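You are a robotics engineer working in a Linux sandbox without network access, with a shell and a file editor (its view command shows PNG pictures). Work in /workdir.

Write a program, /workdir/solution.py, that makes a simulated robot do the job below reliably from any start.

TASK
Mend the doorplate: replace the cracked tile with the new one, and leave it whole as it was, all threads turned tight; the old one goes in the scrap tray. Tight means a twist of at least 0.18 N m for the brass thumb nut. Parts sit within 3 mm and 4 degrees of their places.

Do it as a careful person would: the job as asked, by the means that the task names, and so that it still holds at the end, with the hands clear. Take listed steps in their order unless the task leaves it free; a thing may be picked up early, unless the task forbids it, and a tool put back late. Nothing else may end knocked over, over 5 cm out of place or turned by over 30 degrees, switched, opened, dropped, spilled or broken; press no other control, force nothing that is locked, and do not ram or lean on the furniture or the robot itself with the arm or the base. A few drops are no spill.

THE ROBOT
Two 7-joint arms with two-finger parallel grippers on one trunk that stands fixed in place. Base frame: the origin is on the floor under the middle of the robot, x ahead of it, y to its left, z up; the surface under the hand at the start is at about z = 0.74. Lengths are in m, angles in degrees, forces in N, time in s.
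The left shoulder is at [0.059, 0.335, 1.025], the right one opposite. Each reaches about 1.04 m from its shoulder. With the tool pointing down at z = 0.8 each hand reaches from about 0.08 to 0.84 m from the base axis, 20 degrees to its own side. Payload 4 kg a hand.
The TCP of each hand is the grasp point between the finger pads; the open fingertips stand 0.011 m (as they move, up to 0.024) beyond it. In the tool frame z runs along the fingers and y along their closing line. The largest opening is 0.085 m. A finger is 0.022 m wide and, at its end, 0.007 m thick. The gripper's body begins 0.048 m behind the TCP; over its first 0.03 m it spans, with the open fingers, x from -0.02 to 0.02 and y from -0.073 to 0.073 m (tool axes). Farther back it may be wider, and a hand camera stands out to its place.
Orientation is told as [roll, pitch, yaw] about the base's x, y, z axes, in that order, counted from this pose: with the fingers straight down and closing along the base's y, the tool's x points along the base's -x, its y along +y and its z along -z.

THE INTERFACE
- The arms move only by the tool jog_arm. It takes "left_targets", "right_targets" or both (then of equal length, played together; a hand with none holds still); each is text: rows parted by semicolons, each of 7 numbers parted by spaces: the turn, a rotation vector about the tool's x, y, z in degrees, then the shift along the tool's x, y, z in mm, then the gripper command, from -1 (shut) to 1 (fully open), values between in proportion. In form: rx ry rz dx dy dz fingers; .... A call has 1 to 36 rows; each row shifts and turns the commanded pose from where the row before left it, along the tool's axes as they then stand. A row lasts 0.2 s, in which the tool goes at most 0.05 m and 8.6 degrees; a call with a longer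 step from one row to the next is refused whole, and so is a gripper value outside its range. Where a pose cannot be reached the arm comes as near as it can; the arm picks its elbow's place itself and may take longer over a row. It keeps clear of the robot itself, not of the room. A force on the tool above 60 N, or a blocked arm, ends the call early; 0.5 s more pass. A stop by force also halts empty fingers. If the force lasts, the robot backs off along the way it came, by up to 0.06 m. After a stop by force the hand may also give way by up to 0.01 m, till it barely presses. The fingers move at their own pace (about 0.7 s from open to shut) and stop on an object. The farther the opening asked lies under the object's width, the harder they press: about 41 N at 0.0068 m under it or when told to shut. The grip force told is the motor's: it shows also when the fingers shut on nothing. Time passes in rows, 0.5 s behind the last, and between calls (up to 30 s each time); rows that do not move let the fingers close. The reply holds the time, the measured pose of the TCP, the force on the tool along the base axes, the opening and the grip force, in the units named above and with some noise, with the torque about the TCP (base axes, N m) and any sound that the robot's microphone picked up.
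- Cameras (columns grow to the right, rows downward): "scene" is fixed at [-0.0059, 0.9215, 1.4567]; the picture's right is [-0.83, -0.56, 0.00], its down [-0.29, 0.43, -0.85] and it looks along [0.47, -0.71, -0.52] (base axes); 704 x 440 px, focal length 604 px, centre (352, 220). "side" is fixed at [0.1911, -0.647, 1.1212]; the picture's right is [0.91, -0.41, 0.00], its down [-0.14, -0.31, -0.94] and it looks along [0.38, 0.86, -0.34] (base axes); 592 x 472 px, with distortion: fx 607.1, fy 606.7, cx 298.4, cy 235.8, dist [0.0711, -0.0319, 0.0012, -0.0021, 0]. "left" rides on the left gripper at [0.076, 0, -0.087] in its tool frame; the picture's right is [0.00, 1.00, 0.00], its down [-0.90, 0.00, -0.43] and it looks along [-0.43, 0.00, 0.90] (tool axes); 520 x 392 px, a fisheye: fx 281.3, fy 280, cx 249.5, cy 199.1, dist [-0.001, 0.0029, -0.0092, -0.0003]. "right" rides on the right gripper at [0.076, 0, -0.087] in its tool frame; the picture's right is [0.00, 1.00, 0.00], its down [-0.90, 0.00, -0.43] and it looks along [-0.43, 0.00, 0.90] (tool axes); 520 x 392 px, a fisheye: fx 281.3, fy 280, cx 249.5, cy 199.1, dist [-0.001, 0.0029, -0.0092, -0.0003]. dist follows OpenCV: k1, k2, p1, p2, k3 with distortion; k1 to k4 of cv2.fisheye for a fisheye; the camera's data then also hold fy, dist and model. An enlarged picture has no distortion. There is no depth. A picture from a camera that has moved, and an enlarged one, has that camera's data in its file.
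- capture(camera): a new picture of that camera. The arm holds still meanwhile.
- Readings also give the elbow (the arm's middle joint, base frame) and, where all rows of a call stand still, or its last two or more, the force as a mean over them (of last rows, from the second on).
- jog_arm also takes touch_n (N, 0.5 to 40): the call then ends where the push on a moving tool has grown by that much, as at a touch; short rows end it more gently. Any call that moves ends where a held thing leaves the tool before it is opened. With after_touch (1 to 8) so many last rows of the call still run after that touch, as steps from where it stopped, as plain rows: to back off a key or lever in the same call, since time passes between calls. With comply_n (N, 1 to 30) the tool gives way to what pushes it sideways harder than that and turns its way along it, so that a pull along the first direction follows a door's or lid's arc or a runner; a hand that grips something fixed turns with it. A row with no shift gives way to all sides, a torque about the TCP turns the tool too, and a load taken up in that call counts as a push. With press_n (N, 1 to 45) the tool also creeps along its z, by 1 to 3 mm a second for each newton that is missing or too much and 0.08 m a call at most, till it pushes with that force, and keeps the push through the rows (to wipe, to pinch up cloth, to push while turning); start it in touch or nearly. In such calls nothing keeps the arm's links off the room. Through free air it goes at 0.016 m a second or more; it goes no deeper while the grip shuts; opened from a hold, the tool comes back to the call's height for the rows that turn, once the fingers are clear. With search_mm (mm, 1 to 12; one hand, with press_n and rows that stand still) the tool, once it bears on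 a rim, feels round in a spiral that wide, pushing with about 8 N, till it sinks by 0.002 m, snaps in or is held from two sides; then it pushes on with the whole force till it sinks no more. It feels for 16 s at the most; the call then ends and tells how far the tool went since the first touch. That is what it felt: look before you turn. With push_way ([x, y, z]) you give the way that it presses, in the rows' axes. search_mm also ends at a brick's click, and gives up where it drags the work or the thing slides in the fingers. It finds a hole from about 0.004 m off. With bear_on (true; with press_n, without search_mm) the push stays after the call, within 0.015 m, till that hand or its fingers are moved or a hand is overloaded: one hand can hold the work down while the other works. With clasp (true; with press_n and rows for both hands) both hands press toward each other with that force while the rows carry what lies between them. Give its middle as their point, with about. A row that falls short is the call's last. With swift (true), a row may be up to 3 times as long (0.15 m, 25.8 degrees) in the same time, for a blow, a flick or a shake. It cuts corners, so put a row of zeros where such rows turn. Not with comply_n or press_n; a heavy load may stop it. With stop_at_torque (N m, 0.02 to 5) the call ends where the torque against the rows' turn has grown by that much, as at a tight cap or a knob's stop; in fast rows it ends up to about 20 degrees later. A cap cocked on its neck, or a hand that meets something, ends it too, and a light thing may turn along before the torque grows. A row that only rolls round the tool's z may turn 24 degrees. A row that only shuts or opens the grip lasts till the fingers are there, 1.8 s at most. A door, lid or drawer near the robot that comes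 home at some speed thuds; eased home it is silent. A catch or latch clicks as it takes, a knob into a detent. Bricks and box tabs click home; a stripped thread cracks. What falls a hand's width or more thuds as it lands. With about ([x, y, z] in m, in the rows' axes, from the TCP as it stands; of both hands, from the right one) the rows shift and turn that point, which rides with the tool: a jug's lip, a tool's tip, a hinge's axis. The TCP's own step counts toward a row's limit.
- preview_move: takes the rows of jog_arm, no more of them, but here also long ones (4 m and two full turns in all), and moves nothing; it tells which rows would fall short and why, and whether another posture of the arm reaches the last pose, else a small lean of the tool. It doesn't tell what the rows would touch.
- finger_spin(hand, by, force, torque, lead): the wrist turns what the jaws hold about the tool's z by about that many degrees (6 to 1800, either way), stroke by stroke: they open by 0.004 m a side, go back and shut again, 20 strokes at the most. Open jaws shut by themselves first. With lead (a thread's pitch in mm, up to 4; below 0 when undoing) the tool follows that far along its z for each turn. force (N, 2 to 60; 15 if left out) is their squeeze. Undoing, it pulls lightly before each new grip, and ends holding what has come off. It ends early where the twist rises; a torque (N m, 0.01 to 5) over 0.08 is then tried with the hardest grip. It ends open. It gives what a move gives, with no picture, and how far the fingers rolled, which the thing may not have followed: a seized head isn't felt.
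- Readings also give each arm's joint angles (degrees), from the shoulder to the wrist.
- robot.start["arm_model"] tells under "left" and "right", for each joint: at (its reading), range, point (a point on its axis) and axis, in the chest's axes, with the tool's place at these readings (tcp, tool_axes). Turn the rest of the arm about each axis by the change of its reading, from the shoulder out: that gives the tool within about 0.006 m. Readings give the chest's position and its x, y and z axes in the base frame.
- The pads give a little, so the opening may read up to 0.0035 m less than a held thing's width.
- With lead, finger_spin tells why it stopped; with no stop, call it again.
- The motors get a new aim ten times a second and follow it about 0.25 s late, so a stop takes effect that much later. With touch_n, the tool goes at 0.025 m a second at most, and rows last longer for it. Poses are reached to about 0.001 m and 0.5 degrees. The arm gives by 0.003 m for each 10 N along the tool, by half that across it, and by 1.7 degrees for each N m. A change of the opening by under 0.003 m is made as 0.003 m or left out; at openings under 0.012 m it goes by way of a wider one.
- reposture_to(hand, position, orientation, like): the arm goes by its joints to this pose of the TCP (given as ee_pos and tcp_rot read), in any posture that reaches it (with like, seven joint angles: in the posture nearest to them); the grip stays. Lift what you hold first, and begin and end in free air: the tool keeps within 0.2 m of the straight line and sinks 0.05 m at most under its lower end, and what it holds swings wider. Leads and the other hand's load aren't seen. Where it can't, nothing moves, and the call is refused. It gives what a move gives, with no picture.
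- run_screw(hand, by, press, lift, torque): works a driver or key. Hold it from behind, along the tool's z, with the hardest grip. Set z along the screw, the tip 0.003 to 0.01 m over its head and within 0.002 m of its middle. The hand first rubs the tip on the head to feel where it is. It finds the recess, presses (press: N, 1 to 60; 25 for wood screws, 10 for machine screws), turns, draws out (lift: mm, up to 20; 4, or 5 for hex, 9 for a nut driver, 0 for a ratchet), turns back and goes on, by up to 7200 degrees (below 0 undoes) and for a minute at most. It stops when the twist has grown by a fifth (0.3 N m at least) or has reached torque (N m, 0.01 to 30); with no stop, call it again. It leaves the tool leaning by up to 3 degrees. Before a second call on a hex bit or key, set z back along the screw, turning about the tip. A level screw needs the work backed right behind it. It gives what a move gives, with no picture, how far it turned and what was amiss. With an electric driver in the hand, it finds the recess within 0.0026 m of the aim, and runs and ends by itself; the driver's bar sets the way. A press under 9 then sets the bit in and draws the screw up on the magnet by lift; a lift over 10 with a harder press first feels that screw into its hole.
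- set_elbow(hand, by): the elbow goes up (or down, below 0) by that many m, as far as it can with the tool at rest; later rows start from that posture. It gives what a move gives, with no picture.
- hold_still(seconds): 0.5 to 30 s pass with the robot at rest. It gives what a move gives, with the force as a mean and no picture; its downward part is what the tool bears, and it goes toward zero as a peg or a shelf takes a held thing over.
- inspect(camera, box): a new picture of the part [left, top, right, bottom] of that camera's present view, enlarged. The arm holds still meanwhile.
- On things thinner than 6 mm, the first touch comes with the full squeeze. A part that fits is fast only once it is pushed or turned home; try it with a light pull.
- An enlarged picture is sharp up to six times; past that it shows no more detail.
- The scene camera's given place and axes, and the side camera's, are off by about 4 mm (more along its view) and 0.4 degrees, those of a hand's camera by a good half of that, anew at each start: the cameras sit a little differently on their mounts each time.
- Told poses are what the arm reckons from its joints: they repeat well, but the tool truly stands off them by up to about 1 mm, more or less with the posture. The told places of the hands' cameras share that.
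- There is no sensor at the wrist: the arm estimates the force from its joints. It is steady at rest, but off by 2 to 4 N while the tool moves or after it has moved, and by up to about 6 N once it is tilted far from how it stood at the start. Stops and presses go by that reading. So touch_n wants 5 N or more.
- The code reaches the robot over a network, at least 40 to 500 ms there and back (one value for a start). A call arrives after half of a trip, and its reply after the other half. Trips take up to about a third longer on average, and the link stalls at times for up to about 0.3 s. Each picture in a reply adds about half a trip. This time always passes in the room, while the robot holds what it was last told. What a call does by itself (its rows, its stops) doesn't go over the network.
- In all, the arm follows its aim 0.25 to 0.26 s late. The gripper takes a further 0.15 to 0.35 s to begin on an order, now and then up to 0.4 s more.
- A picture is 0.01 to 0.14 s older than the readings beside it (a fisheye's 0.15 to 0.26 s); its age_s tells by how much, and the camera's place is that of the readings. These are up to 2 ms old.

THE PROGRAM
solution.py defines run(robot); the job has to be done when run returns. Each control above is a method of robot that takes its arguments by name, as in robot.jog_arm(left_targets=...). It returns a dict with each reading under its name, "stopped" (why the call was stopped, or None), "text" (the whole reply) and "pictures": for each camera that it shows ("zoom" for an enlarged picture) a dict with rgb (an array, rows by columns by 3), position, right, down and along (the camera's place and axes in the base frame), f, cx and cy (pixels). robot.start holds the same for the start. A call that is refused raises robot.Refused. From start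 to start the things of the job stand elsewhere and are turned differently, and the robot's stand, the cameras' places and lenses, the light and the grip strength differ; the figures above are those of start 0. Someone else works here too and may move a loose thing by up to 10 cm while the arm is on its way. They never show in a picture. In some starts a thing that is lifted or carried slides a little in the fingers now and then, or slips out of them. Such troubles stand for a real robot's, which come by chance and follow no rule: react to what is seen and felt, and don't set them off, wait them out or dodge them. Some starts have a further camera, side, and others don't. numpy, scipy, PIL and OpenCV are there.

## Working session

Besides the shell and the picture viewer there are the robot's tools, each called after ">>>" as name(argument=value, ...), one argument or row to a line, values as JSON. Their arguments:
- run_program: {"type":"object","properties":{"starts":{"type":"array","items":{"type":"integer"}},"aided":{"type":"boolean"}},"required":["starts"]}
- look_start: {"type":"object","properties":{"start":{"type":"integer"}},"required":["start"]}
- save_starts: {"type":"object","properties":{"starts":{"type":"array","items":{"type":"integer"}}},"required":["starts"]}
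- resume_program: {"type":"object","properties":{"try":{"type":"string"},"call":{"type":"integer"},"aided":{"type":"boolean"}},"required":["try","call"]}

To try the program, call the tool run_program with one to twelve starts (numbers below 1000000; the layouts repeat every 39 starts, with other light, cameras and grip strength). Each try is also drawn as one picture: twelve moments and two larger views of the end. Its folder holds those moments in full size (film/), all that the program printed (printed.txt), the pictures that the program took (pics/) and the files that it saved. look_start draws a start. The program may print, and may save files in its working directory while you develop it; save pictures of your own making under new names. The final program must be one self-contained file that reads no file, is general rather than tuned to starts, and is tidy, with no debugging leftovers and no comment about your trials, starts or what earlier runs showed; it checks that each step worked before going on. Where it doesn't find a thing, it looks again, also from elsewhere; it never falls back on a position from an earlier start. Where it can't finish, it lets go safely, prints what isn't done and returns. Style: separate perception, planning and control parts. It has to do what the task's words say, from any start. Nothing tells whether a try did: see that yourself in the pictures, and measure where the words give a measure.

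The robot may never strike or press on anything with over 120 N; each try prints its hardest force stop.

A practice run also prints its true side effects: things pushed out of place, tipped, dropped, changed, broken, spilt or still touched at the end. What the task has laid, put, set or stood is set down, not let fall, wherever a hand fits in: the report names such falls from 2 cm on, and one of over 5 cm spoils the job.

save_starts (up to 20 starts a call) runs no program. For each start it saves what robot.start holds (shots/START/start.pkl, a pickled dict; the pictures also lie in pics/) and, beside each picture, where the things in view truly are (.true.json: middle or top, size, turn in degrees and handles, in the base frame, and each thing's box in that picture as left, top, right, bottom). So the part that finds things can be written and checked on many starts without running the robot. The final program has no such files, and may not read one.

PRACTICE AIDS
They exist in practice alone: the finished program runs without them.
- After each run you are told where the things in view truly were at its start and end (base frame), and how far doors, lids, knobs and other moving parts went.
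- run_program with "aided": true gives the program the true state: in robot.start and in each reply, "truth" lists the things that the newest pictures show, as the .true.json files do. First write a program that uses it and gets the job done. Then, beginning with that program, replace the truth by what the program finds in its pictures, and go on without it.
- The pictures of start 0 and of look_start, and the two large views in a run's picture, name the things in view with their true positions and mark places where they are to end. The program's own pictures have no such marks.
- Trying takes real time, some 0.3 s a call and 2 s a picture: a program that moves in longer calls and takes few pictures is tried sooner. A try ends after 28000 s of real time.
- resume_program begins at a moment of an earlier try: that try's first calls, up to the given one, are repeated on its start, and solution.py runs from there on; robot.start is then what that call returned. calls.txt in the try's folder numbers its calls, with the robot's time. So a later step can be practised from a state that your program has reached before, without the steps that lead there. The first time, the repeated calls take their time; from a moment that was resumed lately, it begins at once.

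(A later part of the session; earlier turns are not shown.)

View /workdir/pics/m1.png

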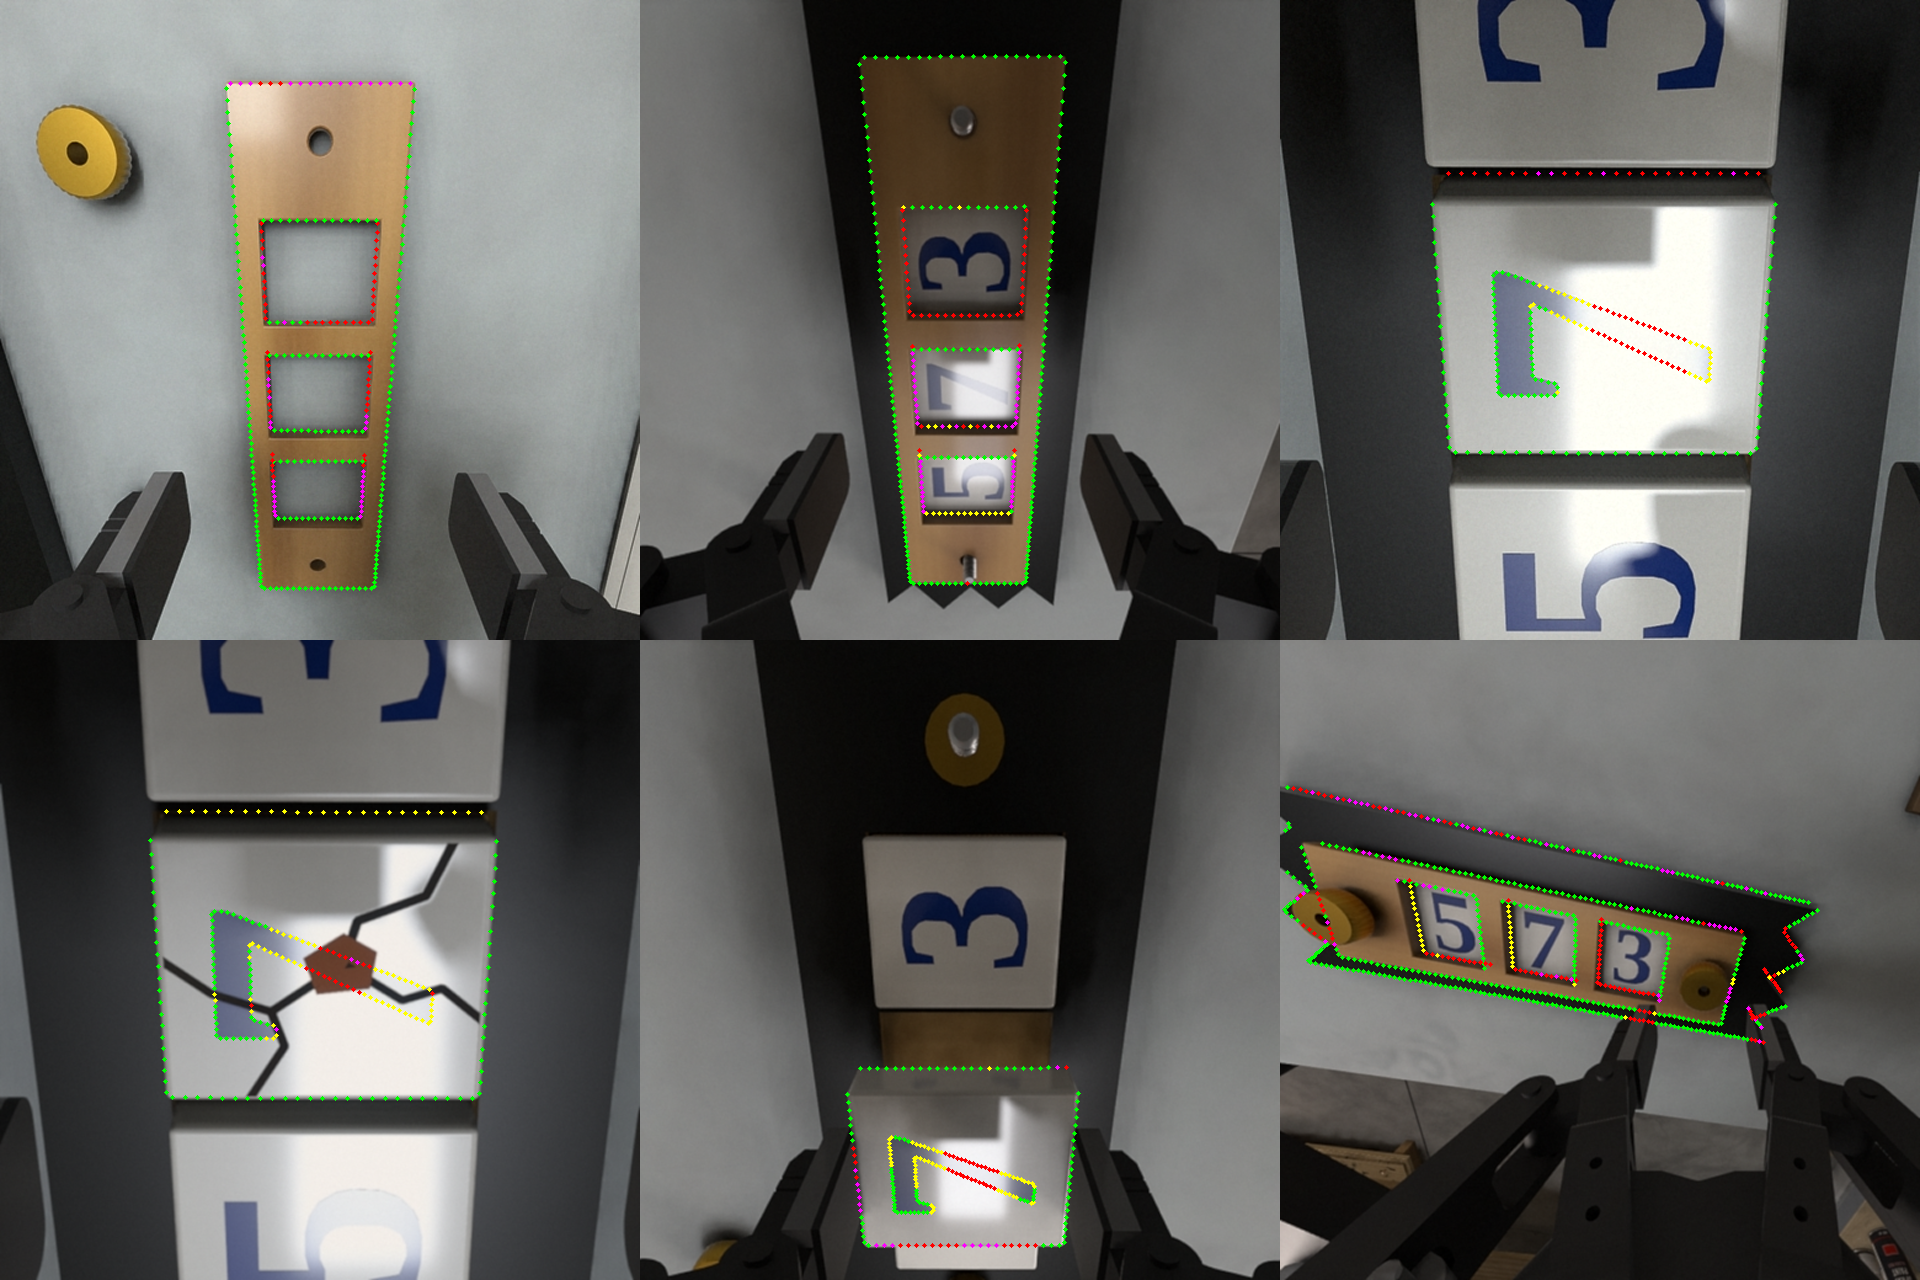

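```bash
cd /workdir && wc -l src/*.py && cat build.sh && cat src/00_head.py src/10_parts.py
```

```text
   93 src/00_head.py
  120 src/10_parts.py
  319 src/20_perception.py
  124 src/30_planning.py
  265 src/40_control.py
  554 src/50_job.py
 1475 total
#!/bin/bash
# build.sh [final]: joins the parts; without "final" the development logging is added
cd /workdir; cat src/[0-9]*.py > dev/sol.py
if [ "$1" = final ]; then cp dev/sol.py solution.py; else cat dev/sol.py dev/debug.py > solution.py; fi
python3 -m pyflakes dev/sol.py 2>/dev/null
"""Mend the doorplate: swap its cracked tile for the new one and screw it together again.

The file has five parts: geometry, the shapes of the parts, perception, planning and control,
followed by the job itself. Lengths are in metres and angles in degrees unless a name says
otherwise. A pose is a 4 x 4 matrix in the base frame.
"""
import copy
from contextlib import suppress
from dataclasses import dataclass
from functools import partial

import cv2
import numpy as np
from scipy import fft, ndimage
from scipy.spatial.transform import Rotation

MM = 0.001


class Trouble(Exception):
    """A step cannot be finished."""


class Slipped(Trouble):
    """The part is not in the fingers."""


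class Blocked(Trouble):
    """The hand met something, or could not get where it was sent."""


# ======================================================================================
# Geometry
# ======================================================================================

def pose_at(position=(0, 0, 0), yaw=0.0, tilt=(0, 0)):
    """The pose that is turned by `yaw` about z, then tilted by a level rotation vector."""
    pose = np.eye(4)
    turn = Rotation.from_rotvec([*tilt, 0], degrees=True) * Rotation.from_euler('z', yaw, degrees=True)
    pose[:3, :3] = turn.as_matrix()
    pose[:3, 3] = position
    return pose


def tilt_of(pose):
    axis = np.array([-pose[1, 2], pose[0, 2]])
    size = np.linalg.norm(axis)
    return axis / max(size, 1e-9) * np.degrees(np.arctan2(size, pose[2, 2]))


def yaw_of(pose):
    level = pose_at(tilt=-tilt_of(pose)) @ pose
    return bearing(level[:2, 0])


def bearing(vector):
    return np.degrees(np.arctan2(vector[1], vector[0]))


def heading(angle):
    return np.array([np.cos(np.radians(angle)), np.sin(np.radians(angle))])


def nearest(angle, to, period=360):
    """The angle plus the whole number of periods that brings it nearest to `to`."""
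    return angle + period * round((to - angle) / period)


def moved(pose, shift, turn=(0, 0, 0)):
    """The pose shifted along the base axes and turned about its own origin."""
    result = pose.copy()
    result[:3, :3] = Rotation.from_rotvec(turn, degrees=True).as_matrix() @ pose[:3, :3]
    result[:3, 3] += shift
    return result


def raised(pose, height):
    return moved(pose, (0, 0, height))


def transform(pose, points):
    return np.asarray(points) @ pose[:3, :3].T + pose[:3, 3]


def gap(a, b):
    """The level distance between two poses."""
    return np.linalg.norm(a[:2, 3] - b[:2, 3])


def box(xs, ys, zs):
    return np.array([(x, y, z) for x in xs for y in ys for z in zs])


# ======================================================================================
# Shapes. A part's origin is under its middle, with x along the plate and y up the digits.
# A hand's origin is its TCP, with z up the fingers, y across them and the camera towards -x.
# ======================================================================================

BRIGHT = np.array([1, 1, 1]) / 3        # weights of red, green and blue by which a part
WARM = np.array([1, 0, -1]) / 1.5       # stands out from what lies around it
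RED = np.array([1, -1, 0]) / 1.5

TABLE_Z = 0.74
BACK_TOP = 16 * MM                      # heights over the plate's underside
POCKET_FLOOR = 12 * MM
FRAME_SEAT = 25 * MM
NUT_SEAT = 33 * MM
STUD_TOP = 44 * MM
POCKETS_X = (-49 * MM, 0, 49 * MM)
STUDS_X = (-91 * MM, 91 * MM)
THREAD_PITCH = 1 * MM
THREAD_TURNS = 6
NUT_FLATS = 30                          # the pads lie well on the knurl at every such turn
TRAY_FLOOR = 4 * MM


@dataclass(eq=False)
class Outline:
    """The upright wall of a polygon: points along it, and normals that point out of the material."""
    points: np.ndarray
    normals: np.ndarray
    bottom: float
    top: float
    colour: np.ndarray      # None where the edge may be of either contrast
    taper: float            # how far its foot stands back from its top


@dataclass(eq=False)
class Part:
    name: str
    size: tuple             # length, width, height
    symmetry: int           # the turn that leaves its look unchanged; 0 for a round part
    rough: list             # the outlines by which it is found
    outlines: list          # the outlines by which it is measured
    tips: float = 0.0       # how high over its underside the fingertips hold it; 0 if it is never lifted
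    slack: float = 0.1 * MM  # how exactly the outlines follow it

    def hull(self, pose, margin=0.0):
        x, y, z = np.array(self.size) / 2 + margin
        return transform(pose, box((-x, x), (-y, y), (-margin, 2 * z - margin)))


def outline(corners_mm, bottom_mm, top_mm, colour, step_mm=2.0, hole=False, taper_mm=0.0):
    """Samples a polygon whose corners run anticlockwise."""
    corners = np.array(corners_mm, float)
    points, normals = [], []
    for start, end in zip(corners, np.roll(corners, -1, axis=0)):
        length = np.linalg.norm(end - start)
        count = max(1, round(length / step_mm))
        for share in (np.arange(count) + 0.5) / count:
            points.append(start + share * (end - start))
            normals.append(np.array([end[1] - start[1], start[0] - end[0]]) / length)
    return Outline(np.array(points) * MM, np.array(normals) * (-1 if hole else 1),
                   bottom_mm * MM, top_mm * MM, colour, taper_mm * MM)


def rectangle(length, width, x=0.0):
    return [(x + length / 2 * a, width / 2 * b) for a, b in ((1, -1), (1, 1), (-1, 1), (-1, -1))]


def circle(diameter, x=0.0, sides=48):
    return [(x, 0) + diameter / 2 / np.cos(np.pi / sides) * heading(360 * k / sides) for k in range(sides)]


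def frame_edges(seat_mm):
    walls = (seat_mm + 0.4, seat_mm + 8, WARM, 3)
    return [outline(rectangle(214, 58), *walls)] + [outline(rectangle(38, 42, x / MM), *walls, hole=True)
                                                    for x in POCKETS_X]


ZIGZAG = [(144.9, -48), (128.9, -32), (149.9, -16), (131.3, 0), (149.6, 16), (130.8, 32), (147.2, 48)]
SEVEN = [(-8.2, -16.6), (-2.4, -16.6), (10.5, 14.6), (10.5, 16.5), (-10.65, 16.5), (-10.65, 7.15),
         (-8.6, 7.15), (-7.5, 11.05), (5.5, 11.05)]

BACK_EDGES = [outline(ZIGZAG + [(-x, -y) for x, y in ZIGZAG], 0, 16, -BRIGHT, 3)]
PLATE_EDGES = BACK_EDGES + frame_edges(25)
BARE_EDGES = BACK_EDGES + [outline(circle(18, x / MM), 25, 25, WARM) for x in STUDS_X]
DIGIT_EDGES = [outline(SEVEN, 13, 13, -WARM, 1)]
TILE_EDGES = DIGIT_EDGES + [outline(rectangle(44, 50), 1, 12, BRIGHT)]
NUT_FACE = [outline(circle(24), 15, 15, None), outline(circle(6.4, sides=24), 15, 15, None)]
TRAY_EDGES = [outline(rectangle(120, 110), 1, 24, RED, 4, taper_mm=2.5)]

PLATE = Part('doorplate', (0.3, 0.096, 0.044), 180, PLATE_EDGES, PLATE_EDGES)
BARE_PLATE = Part('doorplate', PLATE.size, 180, BARE_EDGES, BARE_EDGES)
BACK = Part('doorplate', PLATE.size, 180, BACK_EDGES, BACK_EDGES)
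FRAME = Part('tile frame', (0.214, 0.058, 0.008), 180, frame_edges(0), frame_edges(0), 1.5 * MM)
NEW_TILE = Part('new tile', (0.044, 0.05, 0.013), 360, TILE_EDGES, TILE_EDGES, 6 * MM)
OLD_TILE = Part('cracked tile', NEW_TILE.size, 360, TILE_EDGES, TILE_EDGES, NEW_TILE.tips)
DIGIT = Part('digit', NEW_TILE.size, 360, DIGIT_EDGES, DIGIT_EDGES)
NUT = Part('thumb nut', (0.025, 0.025, 0.015), 0, [outline(circle(25.5), 5, 14, WARM)], NUT_FACE, 6 * MM)
STUD_TIP = Part('stud', (0.006, 0.006, 0), 0, [], [outline(circle(4, sides=24), 0, 0, None)])
TRAY = Part('scrap tray', (0.12, 0.11, 0.024), 180, TRAY_EDGES, TRAY_EDGES, slack=0.5 * MM)

FINGER_WIDTH = 22 * MM
FULL_OPENING = 85 * MM


def finger_reach(opening):
    """How far the fingertips stand beyond the TCP; they swing on links as they shut."""
    return np.sqrt(0.0575 ** 2 - (0.037 - (FULL_OPENING - opening) / 2) ** 2) - 0.033


def gripper_solids(pose, opening):
    """Convex solids that cover the gripper as its own camera sees it."""
    solids = [box((-0.024, 0.024), (-0.075, 0.075), (0.046, 0.08))]
    for side in (-1, 1):
        inner, tip = side * (opening / 2 - 0.0005), -finger_reach(opening) - 0.001
        solids.append(box((-0.012, 0.012), (inner, inner + side * 0.016), (tip, tip + 0.04)))
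        solids.append(np.vstack([box((-0.015, 0.015), (inner, inner + side * 0.03), (tip + 0.04,)),
                                 box((-0.021, 0.021), (side * 0.012, side * 0.08), (0.05,))]))
    return [transform(pose, solid) for solid in solids]
```

```bash
cd /workdir && cat src/20_perception.py
```

```text
# ======================================================================================
# Perception
# ======================================================================================

class Camera:
    """A lens, the pose that the robot tells for it, and how it truly sits relative to that pose."""

    def __init__(self, picture, mount=np.eye(4)):
        self.picture = picture
        self.told = np.eye(4)
        self.told[:3] = np.column_stack([picture[key] for key in ('right', 'down', 'along', 'position')])
        self.mount = mount

    @property
    def eye(self):
        return (self.told @ self.mount)[:3, 3]

    def mounted(self, mount):
        other = copy.copy(self)
        other.mount = mount
        return other

    def project(self, points):
        """Pixel coordinates of points; those that the lens cannot see land far outside the picture."""
        pose = self.told @ self.mount
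        x, y, z = np.moveaxis((points - pose[:3, 3]) @ pose[:3, :3], -1, 0)
        lens, dist = self.picture.get('model'), self.picture.get('dist')
        if lens == 'fisheye':
            radius = np.maximum(np.hypot(x, y), 1e-9)
            angle = np.arctan2(radius, z)
            scale = angle * np.polyval([*dist[::-1], 1], np.minimum(angle, 1.2) ** 2) / radius
            a, b = x * scale, y * scale
        else:
            a, b = x / np.maximum(z, 0.01), y / np.maximum(z, 0.01)
            if dist is not None:
                k1, k2, p1, p2, k3 = dist
                square = np.minimum(a * a + b * b, 0.8)
                scale = np.polyval([k3, k2, k1, 1], square)
                a, b = (a * scale + 2 * p1 * a * b + p2 * (square + 2 * a * a),
                        b * scale + 2 * p2 * a * b + p1 * (square + 2 * b * b))
        f = self.picture['f']
        pixels = np.stack([f * a + self.picture['cx'], self.picture.get('fy', f) * b + self.picture['cy']], -1)
        return np.clip(pixels, -20000, 20000)

    def pixel_size(self, point):
        return np.linalg.norm(point - self.eye) / self.picture['f']

    def box_around(self, points):
        """The part of the picture that holds the points: left, top, right, bottom."""
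        pixels = self.project(points)
        size = np.array(self.picture['rgb'].shape[1::-1])
        low, high = np.clip(pixels.min(0), 0, size), np.clip(pixels.max(0), 0, size)
        half = np.maximum((high - low) / 2, 35)
        middle = np.clip((low + high) / 2, half, size - half)
        return [int(value) for value in (*(middle - half), *(middle + half))]


class View(Camera):
    """A picture to measure in. `hidden` lists convex solids that stand in front of the scene."""

    def __init__(self, picture, mount=np.eye(4), hidden=()):
        super().__init__(picture, mount)
        self.rgb = picture['rgb'].astype(np.float32)
        self.clear = np.zeros(self.rgb.shape[:2], np.uint8)
        self.clear[3:-3, 3:-3] = 1
        for solid in hidden:
            self.hide(solid)

    def hide(self, solid):
        shares = np.linspace(0, 1, 5)[:, None, None, None]
        pixels = self.project((shares * solid + (1 - shares) * solid[:, None]).reshape(-1, 3))
        cv2.fillConvexPoly(self.clear, cv2.convexHull(pixels.astype(np.int32)), 0)

    @staticmethod
    def sample(image, pixels):
        return cv2.remap(image, pixels.astype(np.float32), None, cv2.INTER_LINEAR, borderMode=cv2.BORDER_REPLICATE)

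    def sees(self, pixels):
        return self.sample(self.clear, pixels) > 0

    def from_above(self, grid, z):
        """The picture laid out on a level grid at height z, and the cells that it shows."""
        blur = 0.4 * grid.cell / self.pixel_size(np.array([*grid.centre, z]))
        pixels = self.project(np.dstack([grid.xy, np.full(grid.xy.shape[:2], z)]))
        return self.sample(cv2.GaussianBlur(self.rgb, (0, 0), max(blur, 0.3)), pixels), self.sees(pixels)


class Grid:
    """Square cells over a level area; the first index runs along x, the second along y."""

    def __init__(self, centre, reach, cell):
        self.centre, self.cell = np.array(centre[:2]), cell
        self.count = fft.next_fast_len(int(2 * reach / cell) + 1)
        steps = (np.arange(self.count) - self.count // 2) * cell
        self.xy = self.centre + np.stack(np.meshgrid(steps, steps, indexing='ij'), -1)

    def distance_from(self, part, pose):
        """How far each cell is from the part's footprint."""
        beyond = np.abs((self.xy - pose[:2, 3]) @ pose[:2, :2]) - np.array(part.size[:2]) / 2
        return np.linalg.norm(np.maximum(beyond, 0), axis=-1)


def silhouette_field(view, grid, z, wall):
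    """Edge directions, as complex numbers that point into the material, where such a wall would show them.

    A wall that faces the camera ends at its foot, any other at its top.
    """
    to_eye = (view.eye[:2] - grid.xy) @ np.array([1, 1j])
    field = np.zeros(to_eye.shape, np.complex64)
    for height, side in ((wall.top, 1), (wall.bottom, -1)):
        image, seen = view.from_above(grid, z + height)
        dx, dy = np.gradient(cv2.GaussianBlur(image @ wall.colour, (0, 0), 1.0))
        slope = (dx + 1j * dy) * ndimage.binary_erosion(seen, iterations=2)
        field += slope / (np.abs(slope) + 3.0) * (side * (slope * to_eye.conj()).real > 0)
    return field


def match(view, part, centre, reach, count=3):
    """Rough level poses of the part within `reach` of `centre`, by its edges; the likeliest first."""
    length = max(part.size)
    grid = Grid(centre, reach + length / 2, np.clip(length / 35, 1 * MM, 2.5 * MM))
    groups = {}
    for wall in part.rough:
        groups.setdefault((wall.bottom, wall.top, *wall.colour), []).append(wall)
    spectra = [fft.fft2(silhouette_field(view, grid, centre[2], group[0])) for group in groups.values()]
    best = np.full((grid.count, grid.count), -1.0, np.float32)
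    best_yaw = np.zeros_like(best)
    for yaw in np.arange(0, max(part.symmetry, 1), np.degrees(5 * grid.cell / length)):
        turn = np.exp(1j * np.radians(yaw))
        total = 0
        for group, spectrum in zip(groups.values(), spectra):
            points = np.vstack([wall.points for wall in group]) @ np.array([1, 1j]) * turn / grid.cell
            inward = -np.vstack([wall.normals for wall in group]) @ np.array([1, 1j]) * turn
            template = np.zeros(best.shape, np.complex64)
            np.add.at(template, (np.round(points.real).astype(int), np.round(points.imag).astype(int)), inward)
            total = total + spectrum * fft.fft2(template).conj()
        score = fft.ifft2(total).real / sum(len(wall.points) for wall in part.rough)
        best_yaw[score > best] = yaw
        best = np.maximum(best, score)
    best[np.linalg.norm(grid.xy - grid.centre, axis=-1) > reach] = -1
    found = []
    for _ in range(count):
        peak = np.unravel_index(np.argmax(best), best.shape)
        if best[peak] > 0.1:
            found.append((best[peak], pose_at([*grid.xy[peak], centre[2]], best_yaw[peak])))
        best[np.linalg.norm(grid.xy - grid.xy[peak], axis=-1) < min(part.size[:2]) / 2] = -1
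    return found


@dataclass
class Edges:
    """Points of a part, paired with the edges that a view shows near them."""
    points: np.ndarray      # in the part's frame
    normals: np.ndarray
    pixels: np.ndarray      # where the edge is seen
    across: np.ndarray      # the edge's normal in the picture
    weight: np.ndarray      # 0 where no edge is seen, 1 at a strong one
    scale: float            # metres per pixel

    def misfit(self, view, pose):
        return np.sum((view.project(transform(pose, self.points)) - self.pixels) * self.across, 1) * self.scale


def find_edges(view, part, pose, reach):
    """Looks up to `reach` to both sides of the part's silhouette for an edge of the right contrast."""
    eye = transform(np.linalg.inv(pose), view.eye)
    points, normals, colours = [], [], []
    for wall in part.outlines:
        facing = np.sum((eye[:2] - wall.points) * wall.normals, 1) > 0
        points.append(np.column_stack([wall.points - wall.taper * facing[:, None] * wall.normals,
                                       np.where(facing, wall.bottom, wall.top)]))
        normals.append(wall.normals)
        colours.append(np.tile(np.zeros(3) if wall.colour is None else wall.colour, (len(facing), 1)))
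    points, normals, colours = np.vstack(points), np.vstack(normals), np.vstack(colours)
    pixels = view.project(transform(pose, points))
    tangents = np.column_stack([-normals[:, 1], normals[:, 0], np.zeros(len(points))])
    along = view.project(transform(pose, points + 0.1 * MM * tangents)) - pixels
    along /= np.linalg.norm(along, axis=1, keepdims=True) + 1e-9
    across = np.column_stack([-along[:, 1], along[:, 0]])

    scale = view.pixel_size(pose[:3, 3])
    span = max(reach / scale, 1.5)
    offsets = np.arange(-np.ceil(span) - 4, np.ceil(span) + 4.1, 0.5)
    lines = pixels[:, None] + offsets[:, None] * across[:, None]
    profile = np.mean([view.sample(view.rgb, lines + k * along[:, None]) for k in (-1.5, -0.5, 0.5, 1.5)], axis=0)
    drop = -2 * ndimage.gaussian_filter1d(profile, 2.0, axis=1, order=1)
    strength = np.where(colours.any(1)[:, None], np.einsum('nkc,nc->nk', drop, colours),
                        np.linalg.norm(drop, axis=2) / np.sqrt(3))
    left, middle, right = strength[:, :-2], strength[:, 1:-1], strength[:, 2:]
    offsets = offsets[1:-1]
    peaks = (middle >= left) & (middle > right) & (np.abs(offsets) <= span) & view.sees(lines)[:, 1:-1]
    merit = np.where(peaks, middle * (1 - 0.6 * (offsets / span) ** 2), 0)
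    at = np.arange(len(points)), np.argmax(merit, 1)
    refined = offsets[at[1]] + 0.25 * (right - left)[at] / np.maximum((2 * middle - left - right)[at], 1e-6)
    weight = np.clip((merit[at] - 1.0) / 4.0, 0, 1)
    shown = view.sees(pixels[:, None])[:, 0]
    refined = np.where(weight > 0, refined, 0)
    found = points, normals, pixels + refined[:, None] * across, across, weight
    return Edges(*(values[shown] for values in found), scale)


@dataclass
class Fit:
    pose: np.ndarray
    support: float          # the share of the edges in view, lengthways and crossways, that the pictures confirm
    in_view: float          # the share of the edges that are in view
    mount: np.ndarray

    @property
    def good(self):
        return self.support > 0.55 and self.in_view > 0.12


# How far a guess may be off along, and about, the part's own x, y and z.
KNOWN = (2 * MM, 2 * MM, 0.7 * MM, 0.15, 0.15, 2)
LYING = (10 * MM, 10 * MM, 1 * MM, 0.3, 0.3, 10)
LOOSE = (10 * MM, 10 * MM, 10 * MM, 15, 15, 15)
HELD = (5 * MM, 2 * MM, 3 * MM, 1, 8, 1)
MOUNT_PLAY = (3 * MM, 3 * MM, 3 * MM, 0.3, 0.3, 0.3)


def fit(views, part, guess, play, reach=4 * MM, calibrate=False):
    """Refines a pose till the part's edges lie on those in the views.

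    With `calibrate`, the way that the camera sits on its mount is refined as well.
    """
    spread = np.array([*play, *(MOUNT_PLAY if calibrate else ())])

    def unpack(state):
        change = state * spread
        pose = guess @ moved(np.eye(4), change[:3], change[3:6])
        if not calibrate:
            return pose, views
        return pose, [view.mounted(moved(np.eye(4), change[6:9], change[9:])) for view in views]

    def misfit(state):
        pose, cameras = unpack(state)
        return np.concatenate([edges.misfit(camera, pose) for camera, edges in zip(cameras, pairs)])

    state = np.zeros(len(spread))
    for search in reach * np.array([1, 0.7, 0.45, 0.3, 0.2, 0.2]):
        pose, cameras = unpack(state)
        pairs = [find_edges(camera, part, pose, max(search, 0.6 * MM)) for camera in cameras]
        strength = np.concatenate([edges.weight for edges in pairs])
        noise = np.concatenate([np.full(len(edges.weight), np.hypot(part.slack, 0.3 * edges.scale)) for edges in pairs])
        for _ in range(4):
            residual = misfit(state)
            slopes = np.column_stack([misfit(state + 1e-3 * unit) - residual for unit in np.eye(len(state))]) / 1e-3
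            weight = strength / (1 + (residual / np.maximum(search / 4, noise)) ** 2) ** 2 / noise ** 2 / 8
            state = state - np.linalg.solve(slopes.T @ (slopes * weight[:, None]) + np.eye(len(state)),
                                            slopes.T @ (weight * residual) + state)
    confirmed = strength * (np.abs(misfit(state)) < 3 * noise)
    facing = np.vstack([edges.normals for edges in pairs]) ** 2
    support = np.sqrt(np.prod(confirmed @ facing / np.maximum(facing.sum(0), 8)))
    total = len(views) * sum(len(wall.points) for wall in part.outlines)
    pose, cameras = unpack(state)
    return Fit(pose, support, len(confirmed) / total, cameras[0].mount)


def turned_like(part, pose, guess):
    """Of the poses in which the part looks the same, the one that is turned most like the guess."""
    yaw = nearest(yaw_of(pose), yaw_of(guess), part.symmetry) if part.symmetry else yaw_of(guess)
    return pose_at(pose[:3, 3], yaw, tilt_of(pose))


def measure(view, part, guess, play=None, reach=15 * MM):
    """The pose of the part within `reach` of the guess, or None if the view does not show it there."""
    play = play or (LOOSE if part.tips else LYING)
    best = fit([view], part, guess, play)
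    if best.support < 0.9:
        for _, pose in match(view, part, guess[:3, 3], reach, 2):
            start = turned_like(part, pose_at(pose[:3, 3], yaw_of(pose), tilt_of(guess)), guess)
            other = fit([view], part, start, play)
            if other.good and other.support > best.support + 0.05:
                best = other
    return best.pose if best.good else None


def is_chipped(view, tile):
    """Whether the tile shows the brown chip where its cracks meet."""
    def warmth(x, y):
        patch = box(x + np.linspace(-2, 2, 5), y + np.linspace(-2, 2, 5), (13,)) * MM
        return np.median(view.sample(view.rgb, view.project(transform(tile, patch))[None]) @ WARM)

    return warmth(0, 0) - warmth(-12, -5) > 10


def find_seven(views, plate):
    """The plate's pose with y up its digits, and the x of the pocket that holds the seven."""
    choices = [(plate @ pose_at(yaw=turn), x) for turn in (0, 180) for x in POCKETS_X]
    scores = [fit(views, DIGIT, pose @ pose_at((x, 0, POCKET_FLOOR)), KNOWN, 2 * MM).support for pose, x in choices]
    if max(scores) < 1.4 * sorted(scores)[-2]:
        raise Trouble('the digits of the doorplate cannot be read')
    return choices[int(np.argmax(scores))]


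def bare_table(view, grid, plate):
    """The cells that show plain table joined to that around the plate, and the cells that the view shows at all.

    Things and the table's rim have sharp edges, which shadows and patches of sun have not.
    """
    image, seen = view.from_above(grid, plate[2, 3])
    tone = np.log(image + 10)
    fine, coarse = (np.linalg.norm(np.gradient(cv2.GaussianBlur(tone, (0, 0), blur), axis=(0, 1)), axis=0).max(-1)
                    for blur in (0.7, 2.0))
    distance = grid.distance_from(PLATE, plate)
    around = seen & (distance > 0.02) & (distance < 0.08)
    if not around.any():
        return around, around
    grain = 0.004 + 1.3 * np.percentile(fine[seen], 30)
    tint = tone - np.median(tone[around], axis=0)
    plain = seen & (fine - 1.5 * coarse < grain) & (coarse < 0.07)
    plain = ndimage.binary_erosion(plain, iterations=3) & (np.abs(tint @ WARM) < 0.23) & (tint[..., 1] > -0.9)
    regions, _ = ndimage.label(plain)
    joined = np.isin(regions, regions[around & plain])
    seen = ndimage.binary_erosion(seen, iterations=3)
    return ndimage.binary_dilation(joined, iterations=3) & seen, seen
```

```bash
cd /workdir && cat src/30_planning.py src/40_control.py
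```

```text
# ======================================================================================
# Planning
# ======================================================================================

SIDES = {'right': -1, 'left': 1}
WRIST = 0.31                # from the TCP back to the wrist
ARM_LENGTH = 0.728          # from the shoulder to the wrist, with the elbow not quite straight
UPRIGHT_REACH = 0.695       # from the shoulder to where an upright hand can both look and work
ROLL_RANGE = 180            # how far the hand turns to either side of its middle yaw
LOOK_HEIGHT = 0.055         # how far over a grasp the hand takes its last look
CARRY_HEIGHT = 0.054        # of a carried part over the table: just clear of the nuts


def shoulder(side):
    return np.array([0.059, 0.335 * SIDES[side], 1.025])


def reaches(side, pose):
    return np.linalg.norm(transform(pose, (0, 0, WRIST)) - shoulder(side)) <= ARM_LENGTH


def span(side, points):
    """The level distance from the shoulder to points."""
    return np.linalg.norm(np.asarray(points)[..., :2] - shoulder(side)[:2], axis=-1)


def middle_yaw(side, position):
    """The hand's yaw at this place with its last joint in the middle of its range."""
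    return bearing(position - shoulder(side)) + 180 * SIDES[side]


def twist_of(side, pose):
    return abs(nearest(yaw_of(pose) - middle_yaw(side, pose[:3, 3]), 0))


def backed_off(pose, distance):
    return pose @ pose_at((0, 0, distance))


def within_reach(side, pose):
    """The hand pose, drawn towards the shoulder if need be."""
    while not reaches(side, pose):
        pose = moved(pose, (*(-0.005 * heading(bearing(pose[:3, 3] - shoulder(side)))), 0))
    return pose


@dataclass
class Grasp:
    """A way to hold a part."""
    width: float
    hand: np.ndarray        # the hand's pose in the part's frame
    skew: float = 0.0       # how far the shutting fingers have to turn the part
    plain: bool = True      # upright and across the part, as it has to be held to be fitted


def plain_grasp(part, turn=0):
    return Grasp(part.size[1], pose_at((0, 0, part.tips + finger_reach(part.size[1])), turn))


def leaning_grasp(part, turn, lean, skew):
    """A grasp for a part beyond upright reach: one corner of each pad dips beside it."""
    width = part.size[0 if turn % 180 else 1]
    corner = pose_at((0, 0, 2.5 * MM), turn) @ pose_at(tilt=(0, lean))
    return Grasp(width, corner @ pose_at((-FINGER_WIDTH / 2, 0, finger_reach(width))), skew, False)


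def grasp_pose(pose, grasp):
    return pose @ pose_at(yaw=grasp.skew) @ grasp.hand


def choose_grasp(side, part, pose, goal=None):
    """The easiest grasp that this hand reaches, or None."""
    def twist(grasp):
        return max(twist_of(side, place @ grasp.hand) for place in (pose, pose if goal is None else goal))

    grasps = sorted((plain_grasp(part, turn) for turn in (0, 180)), key=twist)
    if part is not FRAME:
        ways = [(turn, lean, skew) for turn in (0, 90, 180, 270) for lean in range(10, 61, 5)
                for skew in range(-30, 31, 5)]
        grasps += [leaning_grasp(part, *way) for way in sorted(ways, key=lambda way: way[1] + abs(way[2]))]
    for grasp in grasps:
        hand = grasp_pose(pose, grasp)
        if reaches(side, backed_off(hand, LOOK_HEIGHT)) and reaches(side, raised(hand, CARRY_HEIGHT)):
            return grasp
    return None


class Table:
    """Where the table is bare, as several views agree on it."""

    def __init__(self, views, plate):
        self.grid = Grid(plate[:2, 3], 0.42, 3 * MM)
        self.z = plate[2, 3]
        bare, seen = np.sum([bare_table(view, self.grid, plate) for view in views], axis=0)
        self.free = (bare > 0.5 * seen) | (self.grid.distance_from(PLATE, plate) < 0.025)

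    def strike_out(self, part, pose):
        self.free &= self.grid.distance_from(part, pose) > 0.02

    def spot(self, part, near, sides, others, yaws, room=0.025, works=((0, 0, 0),)):
        """The pose nearest to `near` that leaves room around the part and lets the hands reach its `works` points."""
        headroom = ndimage.distance_transform_edt(self.free) * self.grid.cell
        free = self.free.copy()
        for other, pose in others:
            free &= self.grid.distance_from(other, pose) > 0
        best, best_cost = None, np.inf
        for yaw in yaws:
            turn = pose_at(yaw=yaw)
            stamp = Grid((0, 0), max(part.size) / 2 + 2 * room, self.grid.cell).distance_from(part, turn) <= room
            fits = cv2.erode(free.astype(np.uint8), stamp.astype(np.uint8), borderValue=0) > 0
            for side in sides:
                for point in transform(turn, works):
                    distance = span(side, self.grid.xy + point[:2])
                    fits &= (distance < UPRIGHT_REACH - 0.015) & (distance > 0.3)
            cost = np.linalg.norm(self.grid.xy - near[:2, 3], axis=-1) + 3 * np.maximum(0.1 - headroom, 0)
            cost = np.where(fits, cost + abs(yaw - yaws[0]) * 0.5 * MM, np.inf)
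            if cost.min() < best_cost:
                cell = np.unravel_index(np.argmin(cost), cost.shape)
                best, best_cost = pose_at([*self.grid.xy[cell], self.z], yaw), cost.min()
        if best is None:
            raise Trouble(f'there is no free place for the {part.name}')
        return best


# ======================================================================================
# Control
# ======================================================================================

TOOL_AXES = np.diag([-1.0, 1.0, -1.0])      # the robot's tool axes in the hand's frame
SQUEEZE = 8 * MM                            # shutting this far under a part's width gives the full grip


class Hand:
    """One arm with its gripper and camera."""

    def __init__(self, robot, side):
        self.robot, self.side = robot, side
        self.reading = robot.start
        self.start = self.pose
        self.aim = self.pose                # the pose that the rows have led to
        self.yaw = self.measured_yaw()      # of the aim, counted without wrapping
        self.opening = FULL_OPENING
        self.camera = Camera(robot.start['pictures'][side])
        self.camera_place = np.linalg.inv(self.pose) @ self.camera.told
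        self.calibrated = False
        self.part = None                    # what it holds, by which grasp, and that part's pose in the hand
        self.grasp = None
        self.hold = None
        self.last_held = None               # where a part was when it slipped

    @property
    def pose(self):
        pose = pose_at(self.reading[f'{self.side}_ee_pos'])
        pose[:3, :3] = Rotation.from_euler('xyz', self.reading[f'{self.side}_tcp_rot'], degrees=True).as_matrix()
        return pose

    @property
    def width(self):
        return self.reading[f'{self.side}_grip_width']

    @property
    def torque(self):
        """The torque on the hand about the vertical."""
        return self.reading[f'{self.side}_ft_torque'][2]

    @property
    def part_pose(self):
        return self.pose @ self.hold

    def wait(self):
        self.reading = self.robot.hold_still(seconds=0.5)

    def look(self, points=None):
        """A view of the points, enlarged; without points, the whole view."""
        self.wait()
        self.camera.told = self.pose @ self.camera_place
        picture = take_picture(self.robot, self.side, self.camera, points)
        return View(picture, self.camera.mount, gripper_solids(self.pose, self.width))

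    def row_to(self, pose):
        """The row that takes the aim to the pose, as exactly as the robot reads it."""
        step = np.linalg.inv(self.aim) @ pose
        turn = np.round(Rotation.from_matrix(step[:3, :3]).as_rotvec(degrees=True), 1)
        return self.row(turn, np.round(step[:3, 3] / MM, 1))

    def row(self, turn=(0, 0, 0), shift_mm=(0, 0, 0)):
        self.aim = self.aim @ moved(np.eye(4), np.multiply(shift_mm, MM), turn)
        numbers = [*TOOL_AXES @ turn, *TOOL_AXES @ shift_mm]
        return ' '.join(f'{number:.1f}' for number in numbers) + f' {2 * self.opening / FULL_OPENING - 1:.3f}'

    def send(self, rows, **stops):
        """Plays the rows and returns whether one of the given stops ended them early."""
        stopped = None
        while rows and not stopped:
            self.reading = self.robot.jog_arm(**{f'{self.side}_targets': ';'.join(rows[:36])}, **stops)
            rows, stopped = rows[36:], self.reading['stopped']
        if stopped:
            self.take_stock(stopped, expected=bool(stops))
        self.check_hold()
        return bool(stopped)

    def take_stock(self, stopped, expected):
        """After a stop, the robot goes on from where the hand stands."""
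        self.aim = self.pose
        self.yaw = self.measured_yaw()
        if not expected:
            self.wait()
            self.check_hold()
            raise Blocked(f'the {self.side} hand was stopped: {stopped}')

    def measured_yaw(self):
        roll = SIDES[self.side] * self.reading[f'{self.side}_joint angles'][6]
        return nearest(yaw_of(self.pose), middle_yaw(self.side, self.pose[:3, 3]) - roll)

    def check_hold(self):
        if self.part and self.width < self.grasp.width - 5 * MM:
            part, self.part, self.last_held = self.part, None, self.part_pose
            raise Slipped(f'the {part.name} slipped out of the fingers')

    def move(self, goal, step=40 * MM, **stops):
        """Goes to the goal in a straight line, turning whichever way the wrist allows."""
        middle = middle_yaw(self.side, goal[:3, 3])
        yaw = nearest(yaw_of(goal), self.yaw)
        if abs(yaw - middle) > ROLL_RANGE + (15 if abs(yaw - self.yaw) < 15 else 0):
            yaw = nearest(yaw, middle)
        start = np.array([*self.aim[:3, 3], self.yaw, *tilt_of(self.aim)])
        change = np.array([*goal[:3, 3], yaw, *tilt_of(goal)]) - start
        count = int(max(np.linalg.norm(change[:3]) / step, np.linalg.norm(change[3:]) / 8)) + 1
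        ways = [start + change * (k + 1) / count for k in range(count)]
        self.yaw = yaw
        return self.send([self.row_to(pose_at(way[:3], way[3], way[4:])) for way in ways], **stops)

    def go(self, goal, step=40 * MM):
        """Moves through free air and checks that the hand got there."""
        self.move(goal, step)
        miss = np.linalg.norm(self.pose[:3, 3] - goal[:3, 3])
        if miss > 1.5 * MM:
            self.wait()
            self.aim[:3, 3] = self.pose[:3, 3]
            self.move(goal, step)
            if np.linalg.norm(self.pose[:3, 3] - goal[:3, 3]) > 8 * MM:
                raise Blocked(f'the {self.side} hand cannot reach its goal')

    def travel(self, goal, height):
        """Goes up, over and down to the goal, with the TCP no lower than `height` on the way."""
        for pose in (self.aim, goal):
            if pose[2, 3] < height - 3 * MM and gap(self.aim, goal) > 10 * MM:
                self.go(raised(pose, height - pose[2, 3]))
        self.go(goal)

    def settle(self, goal):
        """Comes down to the goal in short steps, each of which makes up for the sideways miss of the last."""
        self.go(raised(goal, 9 * MM))
        for height in (6 * MM, 4 * MM, 2 * MM, 0):
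            if height < 6 * MM:
                self.aim[:2, 3] += 0.7 * (self.pose[:2, 3] - goal[:2, 3])
            self.move(raised(goal, height))

    def feel(self, goal):
        """Creeps towards the goal till the hand touches something; returns how far short it stopped."""
        self.move(goal, 2 * MM, touch_n=5)
        return self.pose[2, 3] - goal[2, 3]

    def lower_to(self, goal, beyond=6 * MM):
        """Feels for something to stand on at the goal; returns how far over the goal the hand stopped."""
        return self.feel(raised(goal, -beyond)) - beyond

    def wiggle(self, radius):
        """Leans lightly on what it touches and circles once, so that a chamfer can take hold."""
        centre = raised(self.aim, -1 * MM)
        turns = [moved(centre, (*radius * heading(angle), 0)) for angle in range(0, 405, 45)]
        self.send([self.row_to(pose) for pose in [centre, *turns, centre]])

    def roll(self, angle, rise=0.0, step=23.0, opening=None):
        """Turns about the fingers' axis, rising evenly; with `opening`, the fingers go there first."""
        rows = []
        if opening:
            self.opening = opening
            rows.append(self.row())
        count = int(max(abs(angle) / step, abs(rise) / (2 * MM))) + 1
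        turns, rises = (np.diff(np.round(np.linspace(0, total, count + 1), 1)) for total in (angle, rise / MM))
        self.yaw += angle
        self.send(rows + [self.row((0, 0, turn), (0, 0, up)) for turn, up in zip(turns, rises)])

    def set_opening(self, opening):
        self.opening = min(opening, FULL_OPENING)
        self.send([self.row()])

    def shut_on(self, part, grasp):
        self.set_opening(grasp.width - SQUEEZE)
        if abs(self.width - grasp.width + 1 * MM) > 3.5 * MM:
            raise Slipped(f'the fingers did not get hold of the {part.name}')
        self.part, self.grasp, self.hold = part, grasp, np.linalg.inv(grasp.hand)

    def let_go(self, room=14 * MM):
        self.part = None
        self.set_opening(self.width + room)

    def rest(self):
        """Draws the hand up and back, out of the other one's way."""
        place = shoulder(self.side) + (0.25, 0, -0.03)
        twist = np.clip(self.yaw - middle_yaw(self.side, self.aim[:3, 3]), -160, 160)
        self.go(within_reach(self.side, raised(self.aim, max(TABLE_Z + 0.16 - self.aim[2, 3], 0))))
        self.go(pose_at(place, middle_yaw(self.side, place) + twist))


def take_picture(robot, name, camera, points=None):
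    if points is None:
        return robot.capture(camera=name)['pictures'][name]
    return robot.inspect(camera=name, box=camera.box_around(points))['pictures']['zoom']


NUT_OPENING = 35 * MM
NUT_SHUT = NUT.size[1] - SQUEEZE
FIRM_PRESS = 5.5 * MM       # the arm gives this much under the push that keeps the loose plate from turning
TIGHT = 0.25                # N m: the twist asked for, with a margin for the arm's coarse sense of torque


def stroke_end(hand, flats, way):
    """The yaw near one end of the wrist's range at which the pads meet the nut's flats."""
    return nearest(flats, middle_yaw(hand.side, hand.aim[:3, 3]) + 165 * way, NUT_FLATS)


def wind(hand, yaw, height):
    """Turns the open fingers round the nut to a new yaw and height."""
    hand.roll(yaw - hand.yaw, height - hand.aim[2, 3], opening=NUT_OPENING)


def grip_nut(hand, press):
    """Shuts the fingers on the nut and leans on it."""
    hand.opening = NUT_SHUT
    hand.send([hand.row(), hand.row(shift_mm=(0, 0, -press / MM))])
    if hand.width < NUT.size[1] - 5 * MM:
        raise Slipped('the thumb nut is not between the fingers')


def turn_nut(hand, angle, step=23.0):
    """Turns the gripped nut along its thread."""
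    hand.roll(angle, angle / 360 * THREAD_PITCH, step)


def unscrew(hand, seat, done, wanted):
    """Turns the nut on from `done` to `wanted` degrees off its seat. `seat` is the hand's pose at the tight nut."""
    while done < wanted:
        wind(hand, stroke_end(hand, yaw_of(seat), -1), seat[2, 3] + min(done / 360, THREAD_TURNS) * THREAD_PITCH)
        grip_nut(hand, 0)
        angle = min(stroke_end(hand, yaw_of(seat), 1) - hand.yaw, wanted - done)
        turn_nut(hand, angle)
        done += round(angle)


def screw_down(hand, seat):
    """Turns the nut down from the start of its thread; returns the twist reached, 0 if it never gets tight.

    Torque can only be read at rest, so the last part of the way is gone in small steps.
    """
    flats, to_go, slack = hand.yaw, THREAD_TURNS * 360, []
    while to_go > -3 * 360:
        end = stroke_end(hand, flats, -1)
        height = seat[2, 3] + max(to_go, 0) / 360 * THREAD_PITCH
        if hand.yaw - end < 2 * NUT_FLATS - 1:
            wind(hand, stroke_end(hand, flats, 1), height)
        elif slack:
            wind(hand, hand.yaw, height)
        start = hand.yaw
        if to_go > 4 * NUT_FLATS:
            grip_nut(hand, 1.5 * MM)
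            turn_nut(hand, -min(start - end, nearest(0, to_go - 3 * NUT_FLATS, NUT_FLATS)))
            slack.append(hand.torque)
        else:
            grip_nut(hand, FIRM_PRESS)
            twist = tighten(hand, end, slack)
            if twist:
                return twist
        to_go -= start - hand.yaw
    return 0


def tighten(hand, end, slack):
    """Steps on to the yaw `end`, or till the nut is tight. `slack` gathers the torques read while it ran free."""
    twist = 0
    while hand.yaw > end + 1 or (twist > 0.12 and hand.yaw > end - NUT_FLATS):
        turn_nut(hand, -6 if twist > 0.12 else -min(15, hand.yaw - end), 8)
        last, twist = twist, hand.torque - np.median(slack)
        if min(last, twist) > TIGHT or twist > 1.5 * TIGHT:
            return twist
        if twist < TIGHT:
            slack.append(hand.torque)
    return 0
```

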